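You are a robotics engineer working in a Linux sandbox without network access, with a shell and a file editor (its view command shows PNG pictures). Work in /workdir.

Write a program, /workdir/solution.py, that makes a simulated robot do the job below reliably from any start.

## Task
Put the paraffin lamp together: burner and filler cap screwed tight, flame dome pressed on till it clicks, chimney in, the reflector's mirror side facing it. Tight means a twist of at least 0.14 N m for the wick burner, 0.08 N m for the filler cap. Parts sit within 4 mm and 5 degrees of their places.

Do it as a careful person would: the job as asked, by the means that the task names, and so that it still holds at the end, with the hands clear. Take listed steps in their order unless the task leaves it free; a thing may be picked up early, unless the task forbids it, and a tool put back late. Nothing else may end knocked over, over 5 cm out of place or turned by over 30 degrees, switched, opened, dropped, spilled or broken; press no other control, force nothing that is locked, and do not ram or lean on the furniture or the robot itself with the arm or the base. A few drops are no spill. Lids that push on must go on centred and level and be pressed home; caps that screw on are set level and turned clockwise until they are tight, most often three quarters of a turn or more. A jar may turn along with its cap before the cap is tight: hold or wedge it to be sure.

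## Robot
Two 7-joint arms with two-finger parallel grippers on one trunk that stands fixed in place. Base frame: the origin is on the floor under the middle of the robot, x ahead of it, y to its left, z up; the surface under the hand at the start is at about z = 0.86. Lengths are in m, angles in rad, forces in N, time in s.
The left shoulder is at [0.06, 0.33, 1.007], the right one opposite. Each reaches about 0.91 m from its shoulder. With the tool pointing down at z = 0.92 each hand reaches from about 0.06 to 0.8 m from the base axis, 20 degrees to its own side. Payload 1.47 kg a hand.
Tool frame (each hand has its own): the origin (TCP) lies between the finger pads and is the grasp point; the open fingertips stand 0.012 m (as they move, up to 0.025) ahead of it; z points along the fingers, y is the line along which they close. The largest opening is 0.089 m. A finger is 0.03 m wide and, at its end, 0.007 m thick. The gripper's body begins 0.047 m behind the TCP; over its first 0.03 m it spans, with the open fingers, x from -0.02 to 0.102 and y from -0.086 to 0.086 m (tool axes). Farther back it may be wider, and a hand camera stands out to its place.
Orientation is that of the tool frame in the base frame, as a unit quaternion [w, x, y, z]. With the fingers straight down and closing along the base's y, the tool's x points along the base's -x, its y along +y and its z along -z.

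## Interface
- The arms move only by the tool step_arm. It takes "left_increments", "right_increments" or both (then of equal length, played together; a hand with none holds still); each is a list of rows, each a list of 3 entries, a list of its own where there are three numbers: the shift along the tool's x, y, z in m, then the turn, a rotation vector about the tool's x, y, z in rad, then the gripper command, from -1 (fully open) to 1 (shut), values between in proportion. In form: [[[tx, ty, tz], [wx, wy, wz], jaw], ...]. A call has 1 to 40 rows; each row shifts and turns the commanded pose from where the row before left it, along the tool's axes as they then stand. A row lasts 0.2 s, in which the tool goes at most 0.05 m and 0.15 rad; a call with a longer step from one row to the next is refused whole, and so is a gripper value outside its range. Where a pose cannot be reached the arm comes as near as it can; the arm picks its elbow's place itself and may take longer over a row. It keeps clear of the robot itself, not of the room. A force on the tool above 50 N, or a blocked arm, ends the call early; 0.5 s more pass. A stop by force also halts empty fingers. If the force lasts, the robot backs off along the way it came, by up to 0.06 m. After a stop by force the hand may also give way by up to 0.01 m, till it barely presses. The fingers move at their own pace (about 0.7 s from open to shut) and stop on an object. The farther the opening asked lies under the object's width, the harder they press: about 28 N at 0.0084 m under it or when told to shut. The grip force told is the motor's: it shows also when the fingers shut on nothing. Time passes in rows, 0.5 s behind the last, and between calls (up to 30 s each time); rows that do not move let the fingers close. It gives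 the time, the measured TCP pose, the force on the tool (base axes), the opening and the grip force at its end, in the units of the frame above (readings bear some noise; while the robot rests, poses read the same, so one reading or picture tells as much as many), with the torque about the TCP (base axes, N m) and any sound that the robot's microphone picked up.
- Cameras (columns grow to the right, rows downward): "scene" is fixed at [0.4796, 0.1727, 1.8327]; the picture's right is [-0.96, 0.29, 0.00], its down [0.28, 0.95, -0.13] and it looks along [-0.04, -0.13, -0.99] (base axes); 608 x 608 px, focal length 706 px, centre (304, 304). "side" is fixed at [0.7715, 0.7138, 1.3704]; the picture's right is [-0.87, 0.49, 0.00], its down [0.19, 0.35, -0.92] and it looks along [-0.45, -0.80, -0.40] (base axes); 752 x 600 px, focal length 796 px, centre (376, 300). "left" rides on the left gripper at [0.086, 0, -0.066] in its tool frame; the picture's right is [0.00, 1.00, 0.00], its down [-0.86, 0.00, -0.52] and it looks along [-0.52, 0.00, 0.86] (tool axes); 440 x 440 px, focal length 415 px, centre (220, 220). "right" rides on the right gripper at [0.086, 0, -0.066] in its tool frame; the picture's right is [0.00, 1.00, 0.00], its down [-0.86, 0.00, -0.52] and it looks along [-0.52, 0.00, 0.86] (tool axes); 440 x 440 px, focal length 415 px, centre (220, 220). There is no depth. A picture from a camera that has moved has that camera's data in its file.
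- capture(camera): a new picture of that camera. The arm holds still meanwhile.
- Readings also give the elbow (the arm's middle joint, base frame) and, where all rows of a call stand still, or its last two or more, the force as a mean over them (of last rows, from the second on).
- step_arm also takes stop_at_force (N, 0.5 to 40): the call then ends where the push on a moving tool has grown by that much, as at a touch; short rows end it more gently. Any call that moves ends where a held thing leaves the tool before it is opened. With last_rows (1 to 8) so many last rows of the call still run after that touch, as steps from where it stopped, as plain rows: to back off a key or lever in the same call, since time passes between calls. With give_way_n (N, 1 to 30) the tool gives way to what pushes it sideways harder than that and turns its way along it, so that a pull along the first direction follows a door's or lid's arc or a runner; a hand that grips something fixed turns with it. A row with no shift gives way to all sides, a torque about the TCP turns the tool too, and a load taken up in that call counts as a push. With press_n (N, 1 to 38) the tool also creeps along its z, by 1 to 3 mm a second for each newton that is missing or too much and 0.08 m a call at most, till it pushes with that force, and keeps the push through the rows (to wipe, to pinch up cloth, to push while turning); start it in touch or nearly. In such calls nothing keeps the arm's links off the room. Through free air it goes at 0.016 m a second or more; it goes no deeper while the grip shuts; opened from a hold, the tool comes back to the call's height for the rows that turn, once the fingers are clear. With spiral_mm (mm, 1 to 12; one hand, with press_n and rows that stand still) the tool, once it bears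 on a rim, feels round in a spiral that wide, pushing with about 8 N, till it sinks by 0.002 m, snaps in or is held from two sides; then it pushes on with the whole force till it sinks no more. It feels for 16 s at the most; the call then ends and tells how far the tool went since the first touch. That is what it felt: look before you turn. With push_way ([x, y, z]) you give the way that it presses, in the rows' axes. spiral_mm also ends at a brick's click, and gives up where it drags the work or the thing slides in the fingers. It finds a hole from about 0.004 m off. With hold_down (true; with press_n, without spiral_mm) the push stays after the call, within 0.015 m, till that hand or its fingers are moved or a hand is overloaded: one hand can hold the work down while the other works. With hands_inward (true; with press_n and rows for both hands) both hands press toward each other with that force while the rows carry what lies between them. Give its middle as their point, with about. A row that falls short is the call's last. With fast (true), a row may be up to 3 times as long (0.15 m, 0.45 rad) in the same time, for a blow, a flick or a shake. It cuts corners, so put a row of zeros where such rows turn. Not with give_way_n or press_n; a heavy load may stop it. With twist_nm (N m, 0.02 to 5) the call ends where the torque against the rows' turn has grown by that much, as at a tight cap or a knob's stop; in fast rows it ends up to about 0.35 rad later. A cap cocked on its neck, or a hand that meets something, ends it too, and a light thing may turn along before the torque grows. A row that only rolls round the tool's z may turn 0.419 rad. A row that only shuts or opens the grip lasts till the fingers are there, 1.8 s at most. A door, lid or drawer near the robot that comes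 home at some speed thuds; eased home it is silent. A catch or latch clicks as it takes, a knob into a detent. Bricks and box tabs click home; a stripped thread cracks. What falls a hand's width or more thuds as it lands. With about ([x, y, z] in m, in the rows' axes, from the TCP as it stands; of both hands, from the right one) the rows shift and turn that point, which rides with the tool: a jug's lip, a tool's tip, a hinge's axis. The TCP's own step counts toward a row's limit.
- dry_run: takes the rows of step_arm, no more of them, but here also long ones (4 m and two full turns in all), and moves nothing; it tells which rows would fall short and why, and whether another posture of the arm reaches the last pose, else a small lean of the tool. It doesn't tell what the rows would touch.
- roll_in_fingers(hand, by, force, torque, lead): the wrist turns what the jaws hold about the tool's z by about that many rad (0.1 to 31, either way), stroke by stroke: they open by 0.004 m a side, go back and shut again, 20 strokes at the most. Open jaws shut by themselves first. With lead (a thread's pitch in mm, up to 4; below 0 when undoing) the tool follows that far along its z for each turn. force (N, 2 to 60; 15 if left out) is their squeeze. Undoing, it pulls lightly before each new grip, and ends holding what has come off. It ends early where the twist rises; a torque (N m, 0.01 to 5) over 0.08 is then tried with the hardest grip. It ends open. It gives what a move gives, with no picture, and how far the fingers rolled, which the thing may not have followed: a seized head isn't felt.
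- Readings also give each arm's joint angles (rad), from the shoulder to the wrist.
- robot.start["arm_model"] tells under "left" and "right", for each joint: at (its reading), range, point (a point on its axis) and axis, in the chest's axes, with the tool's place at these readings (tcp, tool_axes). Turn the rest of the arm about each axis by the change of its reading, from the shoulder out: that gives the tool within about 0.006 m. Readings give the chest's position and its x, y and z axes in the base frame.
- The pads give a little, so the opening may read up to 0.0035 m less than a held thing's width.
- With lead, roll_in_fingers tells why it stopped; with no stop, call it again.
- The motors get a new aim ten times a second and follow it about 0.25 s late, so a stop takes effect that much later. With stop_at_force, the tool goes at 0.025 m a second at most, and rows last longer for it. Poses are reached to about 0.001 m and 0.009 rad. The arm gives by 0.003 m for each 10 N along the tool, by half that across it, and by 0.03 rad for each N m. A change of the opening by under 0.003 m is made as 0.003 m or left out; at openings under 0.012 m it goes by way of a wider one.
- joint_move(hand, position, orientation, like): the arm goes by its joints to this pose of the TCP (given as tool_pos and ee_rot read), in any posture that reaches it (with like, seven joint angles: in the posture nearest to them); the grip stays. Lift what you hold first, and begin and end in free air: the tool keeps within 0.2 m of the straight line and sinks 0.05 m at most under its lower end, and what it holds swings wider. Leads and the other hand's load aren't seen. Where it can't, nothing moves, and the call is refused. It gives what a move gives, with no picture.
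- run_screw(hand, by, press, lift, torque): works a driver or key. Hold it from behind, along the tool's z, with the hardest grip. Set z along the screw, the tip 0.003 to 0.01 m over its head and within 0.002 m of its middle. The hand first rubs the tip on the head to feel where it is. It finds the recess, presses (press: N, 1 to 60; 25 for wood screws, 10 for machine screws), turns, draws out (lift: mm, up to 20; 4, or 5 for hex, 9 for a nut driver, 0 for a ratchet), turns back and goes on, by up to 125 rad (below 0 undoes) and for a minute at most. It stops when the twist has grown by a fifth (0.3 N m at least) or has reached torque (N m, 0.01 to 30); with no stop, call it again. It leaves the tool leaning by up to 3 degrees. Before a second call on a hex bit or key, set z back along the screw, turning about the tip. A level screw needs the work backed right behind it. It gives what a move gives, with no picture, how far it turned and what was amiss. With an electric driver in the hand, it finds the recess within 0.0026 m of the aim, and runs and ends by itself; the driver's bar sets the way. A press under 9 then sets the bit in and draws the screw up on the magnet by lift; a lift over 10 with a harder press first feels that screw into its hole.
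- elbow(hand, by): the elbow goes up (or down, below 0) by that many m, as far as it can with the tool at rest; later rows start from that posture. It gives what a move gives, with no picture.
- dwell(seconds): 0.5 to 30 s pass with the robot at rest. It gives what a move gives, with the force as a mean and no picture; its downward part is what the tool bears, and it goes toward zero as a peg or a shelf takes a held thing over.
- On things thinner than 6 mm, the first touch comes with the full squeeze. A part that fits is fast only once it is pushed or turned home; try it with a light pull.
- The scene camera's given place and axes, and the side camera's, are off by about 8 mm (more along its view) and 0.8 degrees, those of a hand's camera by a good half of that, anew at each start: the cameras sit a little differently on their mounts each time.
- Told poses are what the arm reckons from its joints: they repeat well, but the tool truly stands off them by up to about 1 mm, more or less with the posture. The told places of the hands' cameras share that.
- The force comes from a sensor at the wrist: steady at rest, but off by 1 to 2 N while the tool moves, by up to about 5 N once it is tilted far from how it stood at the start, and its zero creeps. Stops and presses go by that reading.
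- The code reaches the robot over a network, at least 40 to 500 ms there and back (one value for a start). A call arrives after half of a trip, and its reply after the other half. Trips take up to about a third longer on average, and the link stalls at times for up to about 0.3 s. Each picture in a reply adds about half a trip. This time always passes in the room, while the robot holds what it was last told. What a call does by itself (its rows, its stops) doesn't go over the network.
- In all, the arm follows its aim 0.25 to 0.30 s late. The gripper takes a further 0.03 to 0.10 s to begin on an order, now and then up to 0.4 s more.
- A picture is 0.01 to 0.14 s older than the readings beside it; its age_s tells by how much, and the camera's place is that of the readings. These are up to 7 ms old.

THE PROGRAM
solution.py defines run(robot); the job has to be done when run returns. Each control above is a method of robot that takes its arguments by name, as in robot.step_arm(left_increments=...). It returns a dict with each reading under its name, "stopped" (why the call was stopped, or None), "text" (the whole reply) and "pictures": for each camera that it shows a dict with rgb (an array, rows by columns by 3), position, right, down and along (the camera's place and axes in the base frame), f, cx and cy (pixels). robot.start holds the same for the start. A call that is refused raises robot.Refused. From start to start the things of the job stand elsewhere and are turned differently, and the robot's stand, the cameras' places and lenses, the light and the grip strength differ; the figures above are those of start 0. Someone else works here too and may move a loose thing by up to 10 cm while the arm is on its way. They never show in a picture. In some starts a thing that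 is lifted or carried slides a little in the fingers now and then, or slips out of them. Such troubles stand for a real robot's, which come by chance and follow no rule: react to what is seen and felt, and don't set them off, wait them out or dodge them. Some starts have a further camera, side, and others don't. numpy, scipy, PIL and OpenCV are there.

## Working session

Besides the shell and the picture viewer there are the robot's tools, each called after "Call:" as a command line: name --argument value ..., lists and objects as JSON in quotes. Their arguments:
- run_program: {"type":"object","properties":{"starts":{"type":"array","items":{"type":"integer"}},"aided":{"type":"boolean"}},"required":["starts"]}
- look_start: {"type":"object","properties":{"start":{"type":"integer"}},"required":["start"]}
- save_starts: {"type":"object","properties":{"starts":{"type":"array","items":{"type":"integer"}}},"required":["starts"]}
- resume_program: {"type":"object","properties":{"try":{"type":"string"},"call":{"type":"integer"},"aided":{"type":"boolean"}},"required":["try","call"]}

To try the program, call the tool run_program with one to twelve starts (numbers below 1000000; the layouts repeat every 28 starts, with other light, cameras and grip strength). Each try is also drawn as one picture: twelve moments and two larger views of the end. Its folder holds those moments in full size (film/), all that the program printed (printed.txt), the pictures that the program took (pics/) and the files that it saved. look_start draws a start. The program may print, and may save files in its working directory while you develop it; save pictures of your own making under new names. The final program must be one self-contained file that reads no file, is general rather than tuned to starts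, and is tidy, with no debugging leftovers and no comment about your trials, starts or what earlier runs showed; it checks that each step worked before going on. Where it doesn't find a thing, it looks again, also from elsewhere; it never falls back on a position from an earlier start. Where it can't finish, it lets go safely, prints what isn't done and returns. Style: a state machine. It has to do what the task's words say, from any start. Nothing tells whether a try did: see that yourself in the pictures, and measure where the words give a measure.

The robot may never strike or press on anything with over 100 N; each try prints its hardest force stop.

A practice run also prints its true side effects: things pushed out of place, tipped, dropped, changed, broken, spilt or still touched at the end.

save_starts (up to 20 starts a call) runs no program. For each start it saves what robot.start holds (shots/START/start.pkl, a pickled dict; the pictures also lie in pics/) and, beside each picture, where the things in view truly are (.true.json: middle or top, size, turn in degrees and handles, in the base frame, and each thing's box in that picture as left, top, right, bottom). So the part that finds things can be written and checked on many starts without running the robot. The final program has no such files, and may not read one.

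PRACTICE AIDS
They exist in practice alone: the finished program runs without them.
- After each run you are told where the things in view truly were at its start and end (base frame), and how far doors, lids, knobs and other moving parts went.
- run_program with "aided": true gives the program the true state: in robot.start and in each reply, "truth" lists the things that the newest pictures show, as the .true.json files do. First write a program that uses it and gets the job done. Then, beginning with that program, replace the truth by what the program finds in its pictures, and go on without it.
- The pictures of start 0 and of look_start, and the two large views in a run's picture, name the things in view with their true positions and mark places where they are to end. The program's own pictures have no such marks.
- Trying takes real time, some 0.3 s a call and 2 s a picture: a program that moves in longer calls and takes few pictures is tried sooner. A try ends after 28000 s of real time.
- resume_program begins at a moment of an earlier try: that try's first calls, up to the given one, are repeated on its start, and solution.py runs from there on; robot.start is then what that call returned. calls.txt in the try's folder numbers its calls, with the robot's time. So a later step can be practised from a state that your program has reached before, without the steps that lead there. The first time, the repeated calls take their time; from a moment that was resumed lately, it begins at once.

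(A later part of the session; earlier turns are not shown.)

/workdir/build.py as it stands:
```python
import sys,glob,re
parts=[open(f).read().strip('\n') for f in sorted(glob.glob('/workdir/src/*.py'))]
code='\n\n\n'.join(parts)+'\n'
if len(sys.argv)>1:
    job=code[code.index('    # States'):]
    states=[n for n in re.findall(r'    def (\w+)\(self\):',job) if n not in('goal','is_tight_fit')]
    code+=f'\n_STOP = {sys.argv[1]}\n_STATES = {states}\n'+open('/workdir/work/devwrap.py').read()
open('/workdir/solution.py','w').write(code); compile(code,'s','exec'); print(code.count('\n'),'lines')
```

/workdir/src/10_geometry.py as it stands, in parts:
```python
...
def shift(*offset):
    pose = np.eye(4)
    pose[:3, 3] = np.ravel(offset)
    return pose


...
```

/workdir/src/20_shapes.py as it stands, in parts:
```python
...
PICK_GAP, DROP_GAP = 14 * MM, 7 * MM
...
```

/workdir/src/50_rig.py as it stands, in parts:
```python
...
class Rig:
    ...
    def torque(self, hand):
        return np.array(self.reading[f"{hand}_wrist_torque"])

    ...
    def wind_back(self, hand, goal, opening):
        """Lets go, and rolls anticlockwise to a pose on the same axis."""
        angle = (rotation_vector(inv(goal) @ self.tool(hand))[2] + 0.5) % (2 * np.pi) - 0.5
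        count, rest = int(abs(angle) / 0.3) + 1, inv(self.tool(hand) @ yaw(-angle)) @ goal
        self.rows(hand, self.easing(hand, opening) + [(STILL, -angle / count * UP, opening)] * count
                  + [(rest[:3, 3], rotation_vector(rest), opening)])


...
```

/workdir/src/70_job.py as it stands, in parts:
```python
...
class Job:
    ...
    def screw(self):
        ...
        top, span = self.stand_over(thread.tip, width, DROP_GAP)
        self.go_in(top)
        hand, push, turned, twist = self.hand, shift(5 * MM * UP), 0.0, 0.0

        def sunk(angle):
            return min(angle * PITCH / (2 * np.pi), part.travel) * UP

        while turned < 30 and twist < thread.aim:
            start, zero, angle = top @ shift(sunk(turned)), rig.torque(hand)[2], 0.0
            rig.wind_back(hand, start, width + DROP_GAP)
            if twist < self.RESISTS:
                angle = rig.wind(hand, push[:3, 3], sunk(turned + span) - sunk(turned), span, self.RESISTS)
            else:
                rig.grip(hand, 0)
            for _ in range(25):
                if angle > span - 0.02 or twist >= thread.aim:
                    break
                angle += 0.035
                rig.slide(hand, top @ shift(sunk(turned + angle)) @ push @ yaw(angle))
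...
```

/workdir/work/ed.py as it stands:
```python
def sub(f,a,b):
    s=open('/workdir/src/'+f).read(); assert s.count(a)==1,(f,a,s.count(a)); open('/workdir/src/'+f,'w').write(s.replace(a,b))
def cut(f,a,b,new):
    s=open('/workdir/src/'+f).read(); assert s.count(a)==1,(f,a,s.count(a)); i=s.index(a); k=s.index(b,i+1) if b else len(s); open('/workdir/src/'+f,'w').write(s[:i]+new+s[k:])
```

```bash
cd /workdir/work; python - <<'E'
from ed import *
sub('70_job.py','''            start, zero, angle = top @ shift(sunk(turned)), rig.torque(hand)[2], 0.0
            rig.wind_back(hand, start, width + DROP_GAP)
''','''            rig.wind_back(hand, top @ shift(sunk(turned)), width + DROP_GAP)
            zero, angle = rig.torque(hand)[2], 0.0
''')
E
cd ..; python build.py "{}"
```

```text
1888 lines
```

Call:
run_program --starts '[0,1,2,4,5,7,8,9,10,11,12,14]' --aided true

```text
start 0: the program ran to its end; ended at 791 s after 429 calls; force stops 0; side effects: none; picture: runs/015_start0/film.png
truly, at the start (base frame, m): lamp chimney middle [0.474, 0.283, 0.954], turned -158.0 degrees; lamp reflector middle [0.595, 0.23, 0.95], turned -90.0 degrees; filler cap middle [0.689, -0.075, 0.869], turned -75.0 degrees; wick burner middle [0.505, -0.113, 0.898], turned 146.0 degrees; flame dome middle [0.433, -0.164, 0.88], turned -8.0 degrees; lamp tank middle [0.497, 0.075, 0.913], turned -90.0 degrees; wiping cloth middle [0.493, -0.383, 0.863], its own corners [[0.415, -0.299, 0.866], [0.41, -0.456, 0.863], [0.567, -0.464, 0.865], [0.572, -0.306, 0.863]], 100% lying open; lamp board middle [0.522, 0.075, 0.88], turned -90.0 degrees; mug middle [0.636, -0.347, 0.906], turned -70.0 degrees
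truly, at the end (base frame, m): lamp chimney middle [0.498, 0.073, 1.04], turned -170.0 degrees; lamp reflector middle [0.553, 0.073, 1.004], turned -91.0 degrees; filler cap middle [0.498, 0.015, 0.936], turned 138.0 degrees; wick burner middle [0.497, 0.075, 0.954], turned -155.0 degrees; flame dome middle [0.498, 0.073, 0.973], turned 120.0 degrees
truly, parts that move: nut cracker lever turns from -75 (shut) to 4 (open) degrees: -75 at the start, -75 to -75 on the way, -75 at the end; filter tap turns from 0 (shut) to 90 (open) degrees: 0 at the start, 0 to 0 on the way, 0 at the end
0.1 -0.1 -1.7] tt 0 | tank  err [-0.  -0.  -0.7] tt 0
 640.5 SURVEY flame dome #346 (1511 s real)
 647.5 CHOOSE chimney #350 (1526 s real)
 647.5   plan ('right', 0.6, 'tool tilt 30', 'lean 30', 0.0376, None)
 647.5 PICK chimney #350 (1535 s real)
 664.2   confirm #356 [ 1.4  0.9 -0.1] at [0.4742 0.2828 0.9556] tilt 0.1 | err [-0.8  0.8  1.6] tt 0
 670.4   hold right 0.0377 part in tool [-64.   0. 113.] [ 0.5   -0.    -0.866]
 671.8 CARRY chimney #360 (1589 s real)
 676.0 ALIGN chimney #362 (1603 s real)
 689.1   measure True [(364, 0.51), (367, 0.25), (372, 0.39)] misfit [ 2.6 42.4  0.2] at [0.5    0.0729 1.0826] tilt 0.2 | err [ 1.  -1.1 -1.4] tt 0 | tank  err [-0.7  0.2 -0.7] tt 0
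 689.1   hold right 0.0377 part in tool [-63.7   1.3 115.4] [ 0.5   -0.    -0.866]
 689.1 LOWER chimney #372 (1646 s real)
 697.1    #374 step_arm stop: TOUCH heard: None
 697.1 RELEASE chimney #374 (1667 s real)
 697.1   height -1.2 [ 0.9 -0.5 -0.1]
 699.9 FASTEN chimney #376 (1673 s real)
 699.9 CHECK chimney #376 (1673 s real)
 716.0   measure True [(383, 0.59), (387, 0.49)] misfit [ 0.8 -0.8  0. ] at [0.4978 0.0738 1.0394] tilt 0.0 | err [-0.2  0.8 -0.6] tt 0 | tank  err [ 0.1  0.4 -0.7] tt 0
 716.0 SURVEY chimney #387 (1706 s real)
 723.2 CHOOSE reflector #391 (1718 s real)
 723.2   plan ('left', 0.7, 'tool tilt 32', 'lean 31', 0.0065, None)
 723.2 PICK reflector #391 (1718 s real)
 728.7   confirm #395 [ 2.  -7.  -0.1] at [0.5933 0.2301 0.9488] tilt 0.6 | err [-2.7  1.1 -1.2] tt 2
 734.2   hold left 0.0072 part in tool [ 37.4   7.5 138. ] [-0.52  -0.    -0.854]
 735.6 CARRY reflector #399 (1740 s real)
 738.5 ALIGN reflector #401 (1745 s real)
 753.8   measure True [(403, 0.51), (407, 0.59), (412, 0.56)] misfit [ 0.5 46.6  0.7] at [0.5554 0.0727 1.0518] tilt 0.1 | err [-0.6 -0.3  0.8] tt 1 | tank  err [-0.  -0.8 -0.7] tt 0
 753.8   hold left 0.0072 part in tool [ 34.8   7.1 137. ] [-0.52  -0.    -0.854]
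 753.8 LOWER reflector #412 (1798 s real)
 764.3    #414 step_arm stop: TOUCH heard: None
 764.3 RELEASE reflector #414 (1822 s real)
 764.3   height -0.2 [-0.7 -0.3  0.8]
 767.1 FASTEN reflector #416 (1830 s real)
 767.1 CHECK reflector #416 (1830 s real)
 784.2   measure True [(423, 0.64), (427, 0.53)] misfit [ 1.2 -0.3  1.8] at [0.5534 0.0727 1.0047] tilt 1.8 | err [ 0.4 -0.3  0.7] tt 2 | tank  err [ 0.5 -0.3 -0.7] tt 0
 784.2 SURVEY reflector #427 (1858 s real)
 784.2 FINISH reflector #427 (1858 s real)
 790.9 REPORT reflector #429 (1869 s real)
The lamp is together.

start 1: the program ran to its end; ended at 889 s after 447 calls; force stops 0; side effects: none; picture: runs/015_start1/film.png
truly, at the start (base frame, m): lamp chimney middle [0.618, 0.151, 0.954], turned -76.0 degrees; lamp reflector middle [0.695, 0.13, 0.95], turned -90.0 degrees; filler cap middle [0.71, -0.059, 0.881], turned -38.0 degrees; wick burner middle [0.528, -0.241, 0.898], turned -13.0 degrees; flame dome middle [0.599, -0.207, 0.887], turned -19.0 degrees; lamp tank middle [0.597, -0.025, 0.913], turned -90.0 degrees; lamp board middle [0.622, -0.025, 0.88], turned -90.0 degrees
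truly, at the end (base frame, m): lamp chimney middle [0.599, -0.025, 1.04], turned -148.0 degrees; lamp reflector middle [0.654, -0.025, 1.004], turned -90.0 degrees; filler cap middle [0.598, -0.083, 0.936], turned -117.0 degrees; wick burner middle [0.598, -0.027, 0.954], turned -24.0 degrees; flame dome middle [0.599, -0.025, 0.973], turned 71.0 degrees
truly, parts that move: nut cracker lever turns from -75 (shut) to 4 (open) degrees: -75 at the start, -75 to -75 on the way, -75 at the end; filter tap turns from 0 (shut) to 90 (open) degrees: 0 at the start, 0 to 0 on the way, 0 at the end; soda maker head turns from 0 (shut) to 80 (open) degrees: 80 at the start, 80 to 80 on the way, 80 at the end; pressing cup slides from 0 (shut) to 82 (open) mm: -0 at the start, -0 to -0 on the way, -0 at the end
44.6   measure True [(364, 0.57), (368, 0.5), (372, 0.51)] misfit [ 0.9 43.8  0.1] at [ 0.5985 -0.024   1.084 ] tilt 0.1 | err [-0.5  2.  -1. ] tt 1 | tank  err [-1.1  0.  -0.7] tt 0
 744.6   hold left 0.0377 part in tool [-64.2  -0.7 114.2] [ 0.5    0.    -0.866]
 744.6 LOWER chimney #372 (1738 s real)
 753.1    #374 step_arm stop: TOUCH heard: None
 753.1 RELEASE chimney #374 (1758 s real)
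 753.1   height -1.0 [-0.3 -0.1  0.3]
 756.1 FASTEN chimney #376 (1765 s real)
 756.1 CHECK chimney #376 (1765 s real)
 770.4   measure True [(382, 0.47), (386, 0.59)] misfit [ 0.4 -0.3  0. ] at [ 0.5988 -0.0243  1.0399] tilt 0.0 | err [-0.2  0.7 -0.1] tt 0 | tank  err [-1.2  0.7 -0.7] tt 0
 770.4 SURVEY chimney #386 (1790 s real)
 778.2 CHOOSE reflector #390 (1801 s real)
 778.2   plan ('left', 0.9, 'tool tilt 59', 'lean 59', 0.0065, None)
 778.2 PICK reflector #390 (1801 s real)
 787.0   confirm #395 [-11.4   3.3  -0.1] at [0.6948 0.1305 0.9508] tilt 2.1 | err [-1.2  0.5  0.8] tt 2
Setback: the reflector has been moved.
 787.0 RECOVER reflector #395 (1813 s real)
 787.0 SURVEY reflector #395 (1813 s real)
 813.2   shows reflector True [(404, 0.44), (407, 0.66)] at [0.6942 0.1307 0.9491] tilt 0.4 | err [-1.8  0.7 -0.9] tt 2
 813.2 CHOOSE reflector #407 (1859 s real)
 813.2   plan ('left', 0.9, 'tool tilt 58', 'lean 59', 0.0065, None)
 813.2 PICK reflector #407 (1859 s real)
 822.1   confirm #412 [-0.1 -4.4 -0.1] at [0.6942 0.1307 0.9491] tilt 0.4 | err [-1.8  0.7 -0.9] tt 2
 828.0   hold left 0.0072 part in tool [-106.9   -7.5  102.9] [ 0.854  0.    -0.52 ]
 829.5 CARRY reflector #416 (1880 s real)
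 832.1 ALIGN reflector #418 (1885 s real)
 850.4   measure True [(420, 0.44), (425, 0.6), (430, 0.51)] misfit [ 1.8 46.6  0.2] at [ 0.6541 -0.0245  1.0518] tilt 0.2 | err [0.1 1.5 0.8] tt 1 | tank  err [-0.2  1.4 -0.7] tt 0
 850.4   hold left 0.0072 part in tool [-105.7   -7.   102. ] [ 0.854  0.    -0.52 ]
 850.4 LOWER reflector #430 (1932 s real)
 860.2    #432 step_arm stop: TOUCH heard: None
 860.2 RELEASE reflector #432 (1950 s real)
 860.2   height 0.2 [-0.4 -0.7  0.5]
 863.3 FASTEN reflector #434 (1956 s real)
 863.3 CHECK reflector #434 (1956 s real)
 880.6   measure True [(441, 0.41), (445, 0.58)] misfit [ 1.7 -0.7  2.1] at [ 0.6545 -0.0246  1.0043] tilt 2.1 | err [0.5 0.4 0.3] tt 2 | tank  err [ 0.6  1.  -0.7] tt 0
 880.6 SURVEY reflector #445 (1987 s real)
 880.6 FINISH reflector #445 (1987 s real)
 888.9 REPORT reflector #447 (1997 s real)
The lamp is together.

start 2: the program ran to its end; ended at 783 s after 407 calls; force stops 0; side effects: none; picture: runs/015_start2/film.png
truly, at the start (base frame, m): lamp chimney middle [0.361, 0.178, 0.886], turned 86.0 degrees; lamp reflector middle [0.695, 0.18, 0.95], turned -90.0 degrees; filler cap middle [0.638, 0.213, 0.881], turned -11.0 degrees; wick burner middle [0.538, -0.214, 0.892], turned -9.0 degrees; flame dome middle [0.695, -0.211, 0.881], turned -137.0 degrees; lamp tank middle [0.597, 0.025, 0.913], turned -90.0 degrees; middle table drawer middle [0.45, -0.05, 0.753], slid to 0.0 (shut 0.0, open 0.312); lamp board middle [0.622, 0.025, 0.88], turned -90.0 degrees
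truly, at the end (base frame, m): lamp chimney middle [0.598, 0.025, 1.04], turned -76.0 degrees; lamp reflector middle [0.653, 0.024, 1.004], turned -90.0 degrees; filler cap middle [0.598, -0.034, 0.937], turned -133.0 degrees; wick burner middle [0.6, 0.023, 0.954], turned 47.0 degrees; flame dome middle [0.598, 0.024, 0.973], turned -91.0 degrees
truly, parts that move: middle table drawer slides from 0 (shut) to 312 (open) mm: 0 at the start, 0 to 0 on the way, 0 at the end; nut cracker lever turns from -75 (shut) to 4 (open) degrees: -75 at the start, -75 to -75 on the way, -75 at the end; filter tap turns from 0 (shut) to 90 (open) degrees: 0 at the start, 0 to 0 on the way, 0 at the end; right table drawer slides from 0 (shut) to 312 (open) mm: 0 at the start, 0 to 0 on the way, 0 at the end; soda maker head turns from 0 (shut) to 80 (open) degrees: 80 at the start, 80 to 80 on the way, 80 at the end; gas button slides from 0 (shut) to 5 (open) mm: -0 at the start, -0 to -0 on the way, -0 at the end; pressing cup slides from 0 (shut) to 82 (open) mm: -0 at the start, -0 to -0 on the way, -0 at the end
 s real)
 635.6 CHOOSE chimney #326 (1396 s real)
 635.6   plan ('right', 0.8, 'tool tilt 21', 'lean 75', 0.0588, None)
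 635.6 PICK chimney #326 (1400 s real)
 648.3   confirm #332 [3.3 0.4 0.2] at [0.361  0.1777 0.8861] tilt 96.0 | err [-0.  -0.3  0.1] tt 96
 654.5   hold right 0.0568 part in tool [-46.6  -0.   21.1] [ 0.966  0.    -0.259]
 655.9 CARRY chimney #336 (1441 s real)
 662.6 ALIGN chimney #338 (1464 s real)
 675.2   measure True [(340, 0.43), (344, 0.31), (347, 0.44)] misfit [ 1.  44.4  1.1] at [0.5982 0.0238 1.0846] tilt 1.1 | err [-0.8 -0.2 -0.4] tt 0 | tank  err [ 0.3  2.6 -0.7] tt 0
 675.2   hold right 0.0568 part in tool [-47.6   0.8  20. ] [ 0.97   0.001 -0.242]
 675.2 LOWER chimney #347 (1520 s real)
 682.9    #349 step_arm stop: TOUCH heard: None
 685.3    #351 step_arm stop: TOUCH heard: None
 688.5    #353 step_arm stop: TOUCH heard: None
 688.5 RELEASE chimney #353 (1562 s real)
 688.5   height -0.6 [ 0.7 -0.2  0.5]
 691.4 FASTEN chimney #355 (1568 s real)
 691.4 CHECK chimney #355 (1568 s real)
 706.8   measure True [(361, 0.51), (365, 0.64)] misfit [ 0.6 -0.5  0. ] at [0.5989 0.0248 1.0397] tilt 0.0 | err [ 0.9 -0.2 -0.3] tt 0 | tank  err [ 0.2  0.  -0.7] tt 0
 706.8 SURVEY chimney #365 (1595 s real)
 714.2 CHOOSE reflector #369 (1606 s real)
 714.2   plan ('left', 0.9, 'tool tilt 34', 'lean 31', 0.0065, None)
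 714.2 PICK reflector #369 (1607 s real)
 722.5   confirm #374 [1.3 2.6 0.1] at [0.6943 0.1803 0.9515] tilt 2.3 | err [-1.7  0.3  1.5] tt 2
 728.8   hold left 0.0064 part in tool [-37.4  -7.5 138. ] [ 0.52   0.    -0.854]
 730.3 CARRY reflector #378 (1639 s real)
 734.1 ALIGN reflector #380 (1647 s real)
 748.3   measure True [(382, 0.42), (386, 0.68), (391, 0.63)] misfit [ 3.1 44.5  2.6] at [0.6559 0.0244 1.0497] tilt 2.3 | err [-0.1  0.4  0.7] tt 2 | tank  err [ 0.2  0.6 -0.7] tt 0
 748.3   hold left 0.0064 part in tool [-40.7  -7.  137. ] [ 0.557 -0.009 -0.83 ]
 748.3 LOWER reflector #391 (1693 s real)
 758.1    #393 step_arm stop: TOUCH heard: None
 758.1 RELEASE reflector #393 (1716 s real)
 758.1   height -0.4 [0.  0.  0.5]
 761.9 FASTEN reflector #395 (1727 s real)
 761.9 CHECK reflector #395 (1727 s real)
 775.2   measure True [(400, 0.57), (404, 0.65)] misfit [ 1.  -0.4  1.6] at [0.6537 0.0245 1.0046] tilt 1.6 | err [0.7 0.5 0.6] tt 2 | tank  err [ 0.7  0.3 -0.7] tt 0
 775.2 SURVEY reflector #404 (1759 s real)
 775.2 FINISH reflector #404 (1759 s real)
 783.0 REPORT reflector #406 (1768 s real)
The lamp is together.

start 4: the program ran to its end; ended at 1462 s after 779 calls; force stops 0; side effects: none; picture: runs/015_start4/film.png
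truly, at the start (base frame, m): lamp chimney middle [0.459, -0.178, 0.954], turned -5.0 degrees; lamp reflector middle [0.645, 0.13, 0.95], turned -90.0 degrees; filler cap middle [0.485, 0.112, 0.881], turned -13.0 degrees; wick burner middle [0.716, -0.122, 0.892], turned -7.0 degrees; flame dome middle [0.708, -0.215, 0.881], turned 19.0 degrees; lamp tank middle [0.547, -0.025, 0.913], turned -90.0 degrees; lamp board middle [0.572, -0.025, 0.88], turned -90.0 degrees
truly, at the end (base frame, m): lamp chimney middle [0.459, -0.178, 0.954], turned -5.0 degrees; lamp reflector middle [0.749, -0.207, 0.891], turned 11.0 degrees; filler cap middle [0.547, -0.083, 0.936], turned -61.0 degrees; wick burner middle [0.717, -0.122, 0.892], turned -4.0 degrees; flame dome middle [0.713, -0.235, 0.875], turned -29.0 degrees
truly, parts that move: nut cracker lever turns from -75 (shut) to 4 (open) degrees: -75 at the start, -75 to -75 on the way, -75 at the end; pressing cup slides from 0 (shut) to 82 (open) mm: -0 at the start, -0 to -0 on the way, -0 at the end; filter tap turns from 0 (shut) to 90 (open) degrees: 0 at the start, 0 to 0 on the way, 0 at the end
back: the reflector is not to be found.
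1294.3 RECOVER reflector #689 (2458 s real)
1294.3 SURVEY reflector #689 (2458 s real)
1310.0   rejected reflector #696 at [0.6482 0.1305 0.9505] tilt 0.0 | err [-100.8  337.5   59.5] tt 76
1319.9   rejected reflector #702 at [ 0.5243 -0.0142  0.942 ] tilt 84.5 | err [-224.7  192.8   51. ] tt 76
1332.9   rejected reflector #708 at [ 0.5202 -0.0359  0.9418] tilt 83.9 | err [-228.8  171.1   50.8] tt 76
1338.6   rejected reflector #711 at [ 0.6039 -0.0251  1.0052] tilt 0.0 | err [-145.1  181.9  114.2] tt 76
1351.5   rejected reflector #717 at [0.6482 0.1305 0.9505] tilt 0.0 | err [-100.8  337.5   59.5] tt 76
1356.8   rejected reflector #720 at [0.5287 0.0034 0.946 ] tilt 75.1 | err [-220.3  210.4   55. ] tt 76
1361.3   rejected reflector #723 at [ 0.5349 -0.0075  0.9461] tilt 73.5 | err [-214.1  199.5   55.1] tt 76
1366.8   rejected reflector #726 at [ 0.6039 -0.0251  1.0052] tilt 0.0 | err [-145.1  181.9  114.2] tt 76
1377.8   rejected reflector #732 at [0.6482 0.1305 0.9505] tilt 0.0 | err [-100.8  337.5   59.5] tt 76
1383.1   rejected reflector #735 at [ 0.5565 -0.0189  0.9445] tilt 63.7 | err [-192.5  188.1   53.5] tt 76
1388.2   rejected reflector #738 at [ 0.5541 -0.0249  0.9443] tilt 67.6 | err [-194.9  182.1   53.3] tt 76
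1394.0   rejected reflector #741 at [ 0.6039 -0.0251  1.0052] tilt 0.0 | err [-145.1  181.9  114.2] tt 76
1404.2   rejected reflector #747 at [0.6482 0.1305 0.9505] tilt 0.0 | err [-100.8  337.5   59.5] tt 76
1409.3   rejected reflector #750 at [ 0.6039 -0.0251  1.0052] tilt 0.0 | err [-145.1  181.9  114.2] tt 76
1419.4   rejected reflector #756 at [0.6482 0.1305 0.9505] tilt 0.0 | err [-100.8  337.5   59.5] tt 76
1424.3   rejected reflector #759 at [ 0.6039 -0.0251  1.0052] tilt 0.0 | err [-145.1  181.9  114.2] tt 76
1434.2   rejected reflector #765 at [0.6482 0.1305 0.9505] tilt 0.0 | err [-100.8  337.5   59.5] tt 76
1439.5   rejected reflector #768 at [ 0.6039 -0.0251  1.0052] tilt 0.0 | err [-145.1  181.9  114.2] tt 76
1449.8   rejected reflector #774 at [0.6482 0.1305 0.9505] tilt 0.0 | err [-100.8  337.5   59.5] tt 76
1454.2   rejected reflector #777 at [ 0.6039 -0.0251  1.0052] tilt 0.0 | err [-145.1  181.9  114.2] tt 76
Setback: the reflector is not to be found.
1454.2 RECOVER reflector #777 (2698 s real)
1454.2 SURVEY reflector #777 (2698 s real)
1454.2 FINISH reflector #777 (2698 s real)
1461.9 REPORT reflector #779 (2706 s real)
Not done: wick burner, flame dome, chimney, reflector.

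start 5: the program ran to its end; ended at 436 s after 230 calls; force stops 0; side effects: none; picture: runs/015_start5/film.png
truly, at the start (base frame, m): lamp chimney middle [0.499, 0.42, 0.887], turned -168.0 degrees; lamp reflector middle [0.595, 0.23, 0.95], turned -90.0 degrees; filler cap middle [0.655, 0.061, 0.875], turned -110.0 degrees; wick burner middle [0.607, -0.06, 0.898], turned -124.0 degrees; flame dome middle [0.573, -0.144, 0.887], turned 0.0 degrees; lamp tank middle [0.497, 0.075, 0.913], turned -90.0 degrees; lamp board middle [0.522, 0.075, 0.88], turned -90.0 degrees; wiping cloth middle [0.493, -0.383, 0.863], its own corners [[0.415, -0.299, 0.866], [0.41, -0.456, 0.863], [0.567, -0.464, 0.865], [0.572, -0.306, 0.863]], 100% lying open; mug middle [0.636, -0.347, 0.906], turned -70.0 degrees
truly, at the end (base frame, m): lamp chimney middle [0.499, 0.42, 0.887], turned -168.0 degrees; lamp reflector middle [0.552, 0.075, 1.004], turned -90.0 degrees; filler cap middle [0.497, 0.016, 0.937], turned -63.0 degrees; wick burner middle [0.548, -0.089, 0.898], turned -124.0 degrees; flame dome middle [0.573, -0.144, 0.887], turned 0.0 degrees
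truly, parts that move: nut cracker lever turns from -75 (shut) to 4 (open) degrees: -75 at the start, -75 to -75 on the way, -75 at the end; pressing cup slides from 0 (shut) to 82 (open) mm: -0 at the start, -0 to -0 on the way, -0 at the end
ue [(127, 0.69), (132, 0.29), (135, 0.32)] misfit [ 0.5 50.4  0.3] at [0.4966 0.0153 0.9861] tilt 0.3 | err [-0.4 -1.7  0.1] tt 12 | tank  err [-0.4 -1.2 -0.7] tt 0
 243.3   hold left 0.0268 part in tool [-17.9   0.5  24.1] [ 0.836 -0.023 -0.548]
 243.3 LOWER filler cap #135 (545 s real)
 250.0    #137 step_arm stop: TOUCH heard: None
 250.0 RELEASE filler cap #137 (563 s real)
 250.0   height 0.5 [ 0.1 -0.2  0.7]
 253.0 FASTEN filler cap #139 (569 s real)
 253.0 SCREW filler cap #139 (569 s real)
 253.0   stroke ('left', 4.6)
 320.3    #158 step_arm stop: TWIST heard: None
Setback: the left hand did not get through: None.
 321.2 RECOVER filler cap #159 (750 s real)
 324.3 SURVEY filler cap #161 (755 s real)
 329.9 FASTEN filler cap #165 (765 s real)
 329.9 SCREW filler cap #165 (765 s real)
 329.9   stroke ('left', 4.6)
 345.1    #173 step_arm stop: TWIST heard: None
 347.2   twists [0.02, 0.13, 0.0, -0.01, 0.0, 0.0, 0.0, 0.0, 0.01, 0.01, 0.0, 0.0, 0.0, -0.1, 0.16, 0.01]
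 349.1 CHECK filler cap #176 (802 s real)
 359.9   measure True [(180, 0.57), (184, 0.58)] misfit [0.5 0.5 0. ] at [0.4962 0.0157 0.9362] tilt 0.0 | err [-0.8 -0.3 -0.8] tt 0 | tank  err [-0.5 -0.6 -0.7] tt 0
 359.9 SURVEY filler cap #184 (824 s real)
 366.6 CHOOSE reflector #188 (833 s real)
 366.6   plan ('left', 0.4, 'tool tilt 2', 'lean 0', 0.0065, None)
 366.6 PICK reflector #188 (833 s real)
 373.9   confirm #193 [-0.6  1.7 -0.1] at [0.5954 0.228  0.9509] tilt 2.4 | err [ 0.4 -2.   0.9] tt 2
 380.1   hold left 0.006 part in tool [ -0.   -7.5 157.7] [ 0.  0. -1.]
 381.6 CARRY reflector #197 (856 s real)
 383.9 ALIGN reflector #199 (861 s real)
 400.4   measure True [(201, 0.42), (206, 0.81), (210, 0.64)] misfit [ 3.3 44.7  2.4] at [0.5537 0.0731 1.05  ] tilt 2.1 | err [-0.3 -1.9 -0. ] tt 2 | tank  err [-0.4 -0.8 -0.7] tt 0
 400.4   hold left 0.006 part in tool [ -2.6  -6.6 157.7] [ 0.034 -0.013 -0.999]
 400.4 LOWER reflector #210 (900 s real)
 410.1    #212 step_arm stop: TOUCH heard: None
 410.1 RELEASE reflector #212 (917 s real)
 410.1   height -0.3 [ 0.3 -0.3  0.2]
 413.0 FASTEN reflector #214 (923 s real)
 413.0 CHECK reflector #214 (923 s real)
 429.3   measure True [(220, 0.7), (224, 0.38)] misfit [ 2.2 -1.8  0.1] at [0.5505 0.0743 1.0034] tilt 0.0 | err [-1.5 -0.7 -0.6] tt 2 | tank  err [-1.5  0.  -0.7] tt 0
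 429.3 SURVEY reflector #224 (947 s real)
 429.3 FINISH reflector #224 (947 s real)
 436.2 REPORT reflector #226 (954 s real)
Not done: wick burner, flame dome, chimney.

start 7: the program ran to its end; ended at 875 s after 485 calls; force stops 0; side effects: none; picture: runs/015_start7/film.png
truly, at the start (base frame, m): lamp chimney middle [0.432, 0.504, 0.887], turned -69.0 degrees; lamp reflector middle [0.645, 0.28, 0.95], turned -90.0 degrees; filler cap middle [0.581, -0.055, 0.881], turned 137.0 degrees; wick burner middle [0.49, -0.069, 0.898], turned 17.0 degrees; flame dome middle [0.651, -0.155, 0.875], turned -135.0 degrees; lamp tank middle [0.547, 0.125, 0.913], turned -90.0 degrees; wiping cloth middle [0.543, -0.333, 0.863], its own corners [[0.465, -0.249, 0.866], [0.46, -0.406, 0.863], [0.617, -0.413, 0.865], [0.622, -0.256, 0.863]], 100% lying open; lamp board middle [0.572, 0.125, 0.88], turned -90.0 degrees
truly, at the end (base frame, m): lamp chimney middle [0.548, 0.123, 1.04], turned 54.0 degrees; lamp reflector middle [0.603, 0.123, 1.004], turned -90.0 degrees; filler cap middle [0.547, 0.065, 0.936], turned 37.0 degrees; wick burner middle [0.55, 0.123, 0.954], turned 81.0 degrees; flame dome middle [0.548, 0.123, 0.973], turned -172.0 degrees
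truly, parts that move: nut cracker lever turns from -75 (shut) to 4 (open) degrees: -75 at the start, -75 to -75 on the way, -75 at the end; middle table drawer slides from 0 (shut) to 312 (open) mm: 0 at the start, 0 to 0 on the way, 0 at the end; filter tap turns from 0 (shut) to 90 (open) degrees: 0 at the start, 0 to 0 on the way, 0 at the end; right table drawer slides from 0 (shut) to 312 (open) mm: 0 at the start, 0 to 0 on the way, 0 at the end; soda maker head turns from 0 (shut) to 80 (open) degrees: 80 at the start, 80 to 80 on the way, 80 at the end
3 s real)
 741.7   confirm #404 [-0.3 -3.6 -0.1] at [0.431  0.5043 0.8873] tilt 95.9 | err [-1.   0.3  0.3] tt 96
 748.2   hold left 0.0583 part in tool [-46.6  -0.   21.1] [ 0.966 -0.    -0.259]
 749.6 CARRY chimney #408 (1720 s real)
 754.5 ALIGN chimney #410 (1736 s real)
 762.7   measure True [(412, 0.43), (416, 0.51), (419, 0.5)] misfit [ 2.6 42.9  0.1] at [0.5451 0.1248 1.0831] tilt 0.1 | err [-2.9  0.8 -1.9] tt 0 | tank  err [ 0.3 -1.  -0.7] tt 0
 762.7   hold left 0.0583 part in tool [-48.4  -2.7  22.2] [ 0.966 -0.    -0.259]
 762.7 LOWER chimney #419 (1761 s real)
 769.9    #421 step_arm stop: TOUCH heard: None
 772.0    #423 step_arm stop: TOUCH heard: None
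 774.2    #425 step_arm stop: TOUCH heard: None
 776.3    #427 step_arm stop: TOUCH heard: None
 778.4    #429 step_arm stop: TOUCH heard: None
 781.3    #431 step_arm stop: TOUCH heard: None
 781.3 RELEASE chimney #431 (1812 s real)
 781.3   height -2.3 [-0.2 -0.3  1.3]
 784.1 FASTEN chimney #433 (1815 s real)
 784.1 CHECK chimney #433 (1815 s real)
 797.2   measure True [(439, 0.55), (443, 0.56)] misfit [ 0.2 -2.7  0. ] at [0.5476 0.1234 1.0375] tilt 0.0 | err [-0.4  0.4 -2.5] tt 0 | tank  err [-0.8  0.1 -0.7] tt 0
 797.2 SURVEY chimney #443 (1838 s real)
 806.0 CHOOSE reflector #447 (1849 s real)
 806.0   plan ('left', 0.7, 'tool tilt 35', 'lean 31', 0.0065, None)
 806.0 PICK reflector #447 (1849 s real)
 811.8   confirm #451 [ 1.8 -5.6  0. ] at [0.6434 0.2799 0.9493] tilt 3.6 | err [-2.6 -0.1 -0.7] tt 2
 817.9   hold left 0.0067 part in tool [ 37.4   7.5 138. ] [-0.52  -0.    -0.854]
 819.3 CARRY reflector #455 (1871 s real)
 821.4 ALIGN reflector #457 (1874 s real)
 838.2   measure True [(459, 0.62), (464, 0.52), (468, 0.56)] misfit [ 3.1 45.7  3.9] at [0.604  0.1211 1.0507] tilt 3.3 | err [-1.  -0.9  0.7] tt 4 | tank  err [-1.  -0.3 -0.7] tt 0
 838.2   hold left 0.0067 part in tool [ 39.3   7.5 135.7] [-0.566 -0.007 -0.824]
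 838.2 LOWER reflector #468 (1918 s real)
 848.1    #470 step_arm stop: TOUCH heard: None
 848.1 RELEASE reflector #470 (1937 s real)
 848.1   height -0.2 [0.5 0.5 0.5]
 850.9 FASTEN reflector #472 (1944 s real)
 850.9 CHECK reflector #472 (1944 s real)
 868.5   measure True [(479, 0.6), (483, 0.57)] misfit [ 2.4 -0.5  1.9] at [0.6028 0.1235 1.0045] tilt 1.9 | err [-0.2  0.5  0.5] tt 2 | tank  err [-0.2 -0.3 -0.7] tt 0
 868.5 SURVEY reflector #483 (1974 s real)
 868.5 FINISH reflector #483 (1974 s real)
 874.8 REPORT reflector #485 (1983 s real)
The lamp is together.

start 8: the program ran to its end; ended at 1340 s after 751 calls; force stops 0; side effects: none; picture: runs/015_start8/film.png
truly, at the start (base frame, m): lamp chimney middle [0.536, 0.337, 0.954], turned 19.0 degrees; lamp reflector middle [0.645, 0.28, 0.95], turned -90.0 degrees; filler cap middle [0.628, 0.015, 0.881], turned -70.0 degrees; wick burner middle [0.581, -0.091, 0.898], turned -53.0 degrees; flame dome middle [0.677, 0.002, 0.887], turned 88.0 degrees; lamp tank middle [0.547, 0.125, 0.913], turned -90.0 degrees; lamp board middle [0.572, 0.125, 0.88], turned -90.0 degrees; wiping cloth middle [0.543, -0.333, 0.863], its own corners [[0.465, -0.249, 0.866], [0.46, -0.406, 0.863], [0.617, -0.414, 0.865], [0.622, -0.256, 0.863]], 100% lying open; mug middle [0.686, -0.297, 0.906], turned -70.0 degrees; soda bottle middle [0.81, -0.05, 0.96], turned -90.0 degrees
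truly, at the end (base frame, m): lamp chimney middle [0.548, 0.123, 1.04], turned 7.0 degrees; lamp reflector middle [0.541, 0.271, 0.879], turned 80.0 degrees; filler cap middle [0.546, 0.065, 0.936], turned -108.0 degrees; wick burner middle [0.549, 0.121, 0.954], turned 20.0 degrees; flame dome middle [0.548, 0.123, 0.973], turned -169.0 degrees
truly, parts that move: nut cracker lever turns from -75 (shut) to 4 (open) degrees: -75 at the start, -75 to -75 on the way, -75 at the end; filter tap turns from 0 (shut) to 90 (open) degrees: 0 at the start, 0 to 0 on the way, 0 at the end

1079.7 LOWER reflector #589 (2303 s real)
1088.8 RELEASE reflector #591 (2315 s real)
1088.8   height -3.4 [-1.1 -1.2  4.3]
1091.6    #593 step_arm stop: None heard: thud
1091.6 FASTEN reflector #593 (2320 s real)
1091.6 CHECK reflector #593 (2320 s real)
1103.0   measure False [(597, -0.03), (601, 0.04)] misfit [8.8 0.6 2.5] at [0.61   0.1175 1.0057] tilt 1.3 | err [  69.  -153.5  126.7] tt 90 | tank  err [-0.6  0.4 -0.7] tt 0
Setback: the reflector does not sit right.
1103.0 RECOVER reflector #601 (2336 s real)
1103.0 SURVEY reflector #601 (2336 s real)
1117.3   rejected reflector #609 at [0.6483 0.2805 0.9505] tilt 0.0 | err [107.3   9.5  71.5] tt 90
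1129.5   shows reflector True [(612, 0.74), (616, 0.66)] at [0.5408 0.2707 0.8769] tilt 91.6 | err [-0.2 -0.3 -2.1] tt 90
1129.5 CHOOSE reflector #616 (2377 s real)
1129.5   plan None
1134.7   plan None
1139.2   plan None
1145.0   plan None
1151.5   plan None
Setback: no hand can get at the reflector.
1157.6 RECOVER reflector #634 (2416 s real)
1157.6 SURVEY reflector #634 (2416 s real)
1163.9 CHOOSE reflector #639 (2425 s real)
1163.9   plan None
1167.7   plan None
1171.9   plan None
1178.9   plan None
1182.9   plan None
Setback: no hand can get at the reflector.
1193.9 RECOVER reflector #658 (2466 s real)
1193.9 SURVEY reflector #658 (2466 s real)
1199.8 CHOOSE reflector #662 (2474 s real)
1199.8   plan None
1204.5   plan None
1208.7   plan None
1216.5   plan None
1220.3   plan None
Setback: no hand can get at the reflector.
1229.7 RECOVER reflector #681 (2511 s real)
1229.7 SURVEY reflector #681 (2511 s real)
1234.8 CHOOSE reflector #685 (2519 s real)
1234.8   plan None
1238.8   plan None
1243.8   plan None
1250.8   plan None
1254.8   plan None
Setback: no hand can get at the reflector.
1264.8 RECOVER reflector #704 (2557 s real)
1264.8 SURVEY reflector #704 (2557 s real)
1270.8 CHOOSE reflector #708 (2565 s real)
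1270.8   plan None
1275.5   plan None
1279.8   plan None
1286.8   plan None
1290.6   plan None
Setback: no hand can get at the reflector.
1300.7 RECOVER reflector #727 (2605 s real)
1300.7 SURVEY reflector #727 (2605 s real)
1306.7 CHOOSE reflector #731 (2613 s real)
1306.7   plan None
1311.4   plan None
1315.7   plan None
1323.4   plan None
1327.2   plan None
Setback: no hand can get at the reflector.
1333.2 RECOVER reflector #748 (2649 s real)
1333.2 SURVEY reflector #748 (2649 s real)
1333.2 FINISH reflector #748 (2649 s real)
1340.0 REPORT reflector #751 (2656 s real)
Not done: reflector.

start 9: the program ran to its end; ended at 1814 s after 904 calls; force stops 0; side effects: none; picture: runs/015_start9/film.png
truly, at the start (base frame, m): lamp chimney middle [0.46, 0.382, 0.887], turned 2.0 degrees; lamp reflector middle [0.645, 0.18, 0.95], turned -90.0 degrees; filler cap middle [0.623, -0.242, 0.869], turned -83.0 degrees; wick burner middle [0.484, -0.154, 0.898], turned -99.0 degrees; flame dome middle [0.682, -0.179, 0.887], turned 2.0 degrees; lamp tank middle [0.547, 0.025, 0.913], turned -90.0 degrees; water jug middle [0.632, -0.58, 0.935], turned 60.0 degrees; lamp board middle [0.572, 0.025, 0.88], turned -90.0 degrees; wiping cloth middle [0.543, -0.433, 0.863], its own corners [[0.465, -0.349, 0.866], [0.46, -0.506, 0.863], [0.617, -0.514, 0.865], [0.622, -0.356, 0.863]], 100% lying open
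truly, at the end (base frame, m): lamp chimney middle [0.546, 0.026, 1.04], turned -2.0 degrees; lamp reflector middle [0.562, 0.14, 0.906], turned 166.0 degrees; filler cap middle [0.545, -0.031, 0.936], turned 71.0 degrees; wick burner middle [0.543, 0.027, 0.954], turned -84.0 degrees; flame dome middle [0.546, 0.027, 0.973], turned 64.0 degrees
truly, parts that move: nut cracker lever turns from -75 (shut) to 4 (open) degrees: -75 at the start, -75 to -75 on the way, -75 at the end; filter tap turns from 0 (shut) to 90 (open) degrees: 0 at the start, 0 to 0 on the way, 0 at the end; soda maker head turns from 0 (shut) to 80 (open) degrees: 80 at the start, 80 to 80 on the way, 80 at the end; gas button slides from 0 (shut) to 5 (open) mm: -0 at the start, -0 to -0 on the way, -0 at the end
.  -1.2] tt 13 | tank  err [-0.2  0.2 -0.7] tt 0
1519.9   hold left 0.002 part in tool [ 69.4   1.2 149.3] [-0.679  0.046 -0.733]
1519.9 LOWER reflector #761 (3075 s real)
1530.1 RELEASE reflector #763 (3093 s real)
1530.1   height -4.5 [-0.9 -0.3  2.7]
1533.4 FASTEN reflector #765 (3100 s real)
1533.4 CHECK reflector #765 (3100 s real)
1547.9   measure False [(770, -0.05), (774, 0.02)] misfit [6.2 0.  0.5] at [0.6082 0.0219 1.0052] tilt 0.5 | err [  46.2 -118.1   99.2] tt 111 | tank  err [ 1.2  0.4 -0.7] tt 0
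Setback: the reflector does not sit right.
1547.9 RECOVER reflector #774 (3120 s real)
1547.9 SURVEY reflector #774 (3120 s real)
1565.3   rejected reflector #782 at [0.6493 0.1807 0.9505] tilt 0.0 | err [87.3 40.7 44.5] tt 111
1579.1   rejected reflector #789 at [0.5651 0.1379 0.8799] tilt 90.3 | err [  3.1  -2.1 -26.1] tt 111
1584.4   rejected reflector #792 at [0.536  0.0403 0.9425] tilt 83.3 | err [-26.  -99.7  36.5] tt 111
1604.8   rejected reflector #802 at [0.5615 0.0282 0.9414] tilt 100.0 | err [  -0.5 -111.8   35.4] tt 111
1619.7   rejected reflector #809 at [0.6041 0.0257 1.0052] tilt 0.0 | err [  42.1 -114.3   99.2] tt 111
1636.0   rejected reflector #816 at [0.6493 0.1807 0.9505] tilt 0.0 | err [87.3 40.7 44.5] tt 111
1653.3   shows reflector False [(819, 0.1), (823, 0.29)] at [0.5287 0.0378 0.9358] tilt 95.5 | err [ -33.3 -102.2   29.8] tt 111
1663.6   rejected reflector #827 at [0.5261 0.0261 0.8746] tilt 84.0 | err [ -35.9 -113.9  -31.4] tt 111
1677.9   rejected reflector #834 at [ 0.5522 -0.0024  0.9403] tilt 89.6 | err [  -9.8 -142.4   34.3] tt 111
1691.7   shows reflector False [(838, 0.34), (841, 0.31)] at [0.5811 0.0239 0.883 ] tilt 86.4 | err [  19.1 -116.1  -23. ] tt 111
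1705.0   shows reflector True [(841, 0.35), (847, 0.53)] at [0.5787 0.0211 0.8864] tilt 76.8 | err [  16.7 -118.9  -19.6] tt 111
1705.0 CHOOSE reflector #847 (3331 s real)
1705.0   plan None
1716.5   plan None
1729.6   plan None
1739.5   plan None
1747.4   plan None
Setback: no hand can get at the reflector.
1762.9 RECOVER reflector #875 (3389 s real)
1762.9 SURVEY reflector #875 (3389 s real)
1769.1 CHOOSE reflector #879 (3396 s real)
1769.1   plan None
1775.2   plan None
1783.2   plan None
1793.2   plan None
1798.7   plan None
Setback: no hand can get at the reflector.
1808.7 RECOVER reflector #902 (3440 s real)
1808.7 SURVEY reflector #902 (3440 s real)
1808.7 FINISH reflector #902 (3440 s real)
1813.6 REPORT reflector #904 (3445 s real)
Not done: reflector.

start 10: the program ran to its end; ended at 887 s after 436 calls; force stops 0; side effects: none; picture: runs/015_start10/film.png
truly, at the start (base frame, m): lamp chimney middle [0.628, 0.12, 0.954], turned 112.0 degrees; lamp reflector middle [0.695, 0.13, 0.95], turned -90.0 degrees; filler cap middle [0.717, -0.266, 0.869], turned 88.0 degrees; wick burner middle [0.458, -0.151, 0.889], turned 79.0 degrees; flame dome middle [0.602, -0.308, 0.875], turned 118.0 degrees; coffee caddy middle [0.665, 0.52, 0.903], turned -90.0 degrees; lamp tank middle [0.597, -0.025, 0.913], turned -90.0 degrees
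truly, at the end (base frame, m): lamp chimney middle [0.598, -0.025, 1.04], turned 67.0 degrees; lamp reflector middle [0.653, -0.026, 1.004], turned -91.0 degrees; filler cap middle [0.597, -0.082, 0.936], turned 87.0 degrees; wick burner middle [0.596, -0.026, 0.954], turned -47.0 degrees; flame dome middle [0.598, -0.024, 0.973], turned 149.0 degrees
truly, parts that move: nut cracker lever turns from -75 (shut) to 4 (open) degrees: -75 at the start, -75 to -75 on the way, -75 at the end; pressing cup slides from 0 (shut) to 82 (open) mm: -0 at the start, -0 to -0 on the way, -0 at the end; filter tap turns from 0 (shut) to 90 (open) degrees: 0 at the start, 0 to 0 on the way, 0 at the end
-0.7  0.1 -1.7] tt 0 | tank  err [-0.3 -0.2 -0.7] tt 0
 717.4 SURVEY flame dome #353 (1606 s real)
 725.5 CHOOSE chimney #357 (1625 s real)
 725.5   plan ('left', 0.6, 'tool tilt 30', 'lean 30', 0.0376, None)
 725.5 PICK chimney #357 (1634 s real)
 742.4   confirm #363 [2.1 0.2 0.1] at [0.6277 0.1207 0.9554] tilt 0.1 | err [-1.3  0.7  1.4] tt 0
 749.4   hold left 0.0375 part in tool [-64.  -0. 113.] [ 0.5   -0.    -0.866]
 751.0 CARRY chimney #367 (1674 s real)
 756.2 ALIGN chimney #369 (1687 s real)
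 771.1   measure True [(371, 0.48), (375, 0.5), (379, 0.47)] misfit [ 1.1 43.2  0.2] at [ 0.5979 -0.023   1.0834] tilt 0.2 | err [-0.1  2.  -0.6] tt 0 | tank  err [-1.2 -0.2 -0.7] tt 0
 771.1   hold left 0.0375 part in tool [-64.9  -0.9 114.8] [ 0.5    0.    -0.866]
 771.1 LOWER chimney #379 (1735 s real)
 779.8    #381 step_arm stop: TOUCH heard: None
 779.8 RELEASE chimney #381 (1752 s real)
 779.8   height -1.3 [ 0.1 -0.1  0.1]
 783.1 FASTEN chimney #383 (1756 s real)
 783.1 CHECK chimney #383 (1756 s real)
 798.5   measure True [(389, 0.49), (393, 0.62)] misfit [ 0.6 -0.5  0. ] at [ 0.5977 -0.024   1.0397] tilt 0.0 | err [-0.3  1.  -0.3] tt 0 | tank  err [-1.2  0.5 -0.7] tt 0
 798.5 SURVEY chimney #393 (1779 s real)
 806.7 CHOOSE reflector #397 (1795 s real)
 806.7   plan ('left', 0.8, 'tool tilt 54', 'lean 60', 0.0065, None)
 806.7 PICK reflector #397 (1795 s real)
 816.0   confirm #402 [0.5 2.7 0. ] at [0.6947 0.1328 0.9504] tilt 6.3 | err [-1.3  2.8  0.4] tt 2
 822.5   hold left 0.006 part in tool [-90.9  -7.5 105.2] [ 0.866  0.    -0.5  ]
 824.1 CARRY reflector #406 (1820 s real)
 826.7 ALIGN reflector #408 (1826 s real)
 845.1   measure True [(410, 0.56), (414, 0.66), (419, 0.6)] misfit [ 9.2 45.6  6.2] at [ 0.6535 -0.024   1.0504] tilt 6.1 | err [-0.5  2.   0.4] tt 6 | tank  err [-0.9  1.1 -0.7] tt 0
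 845.1   hold left 0.006 part in tool [-86.2  -6.4 112.8] [ 0.807 -0.01  -0.59 ]
 845.1 LOWER reflector #419 (1873 s real)
 855.9    #421 step_arm stop: TOUCH heard: None
 855.9 RELEASE reflector #421 (1891 s real)
 855.9   height -0.1 [ 0.6 -0.7  0.7]
 859.1 FASTEN reflector #423 (1896 s real)
 859.1 CHECK reflector #423 (1896 s real)
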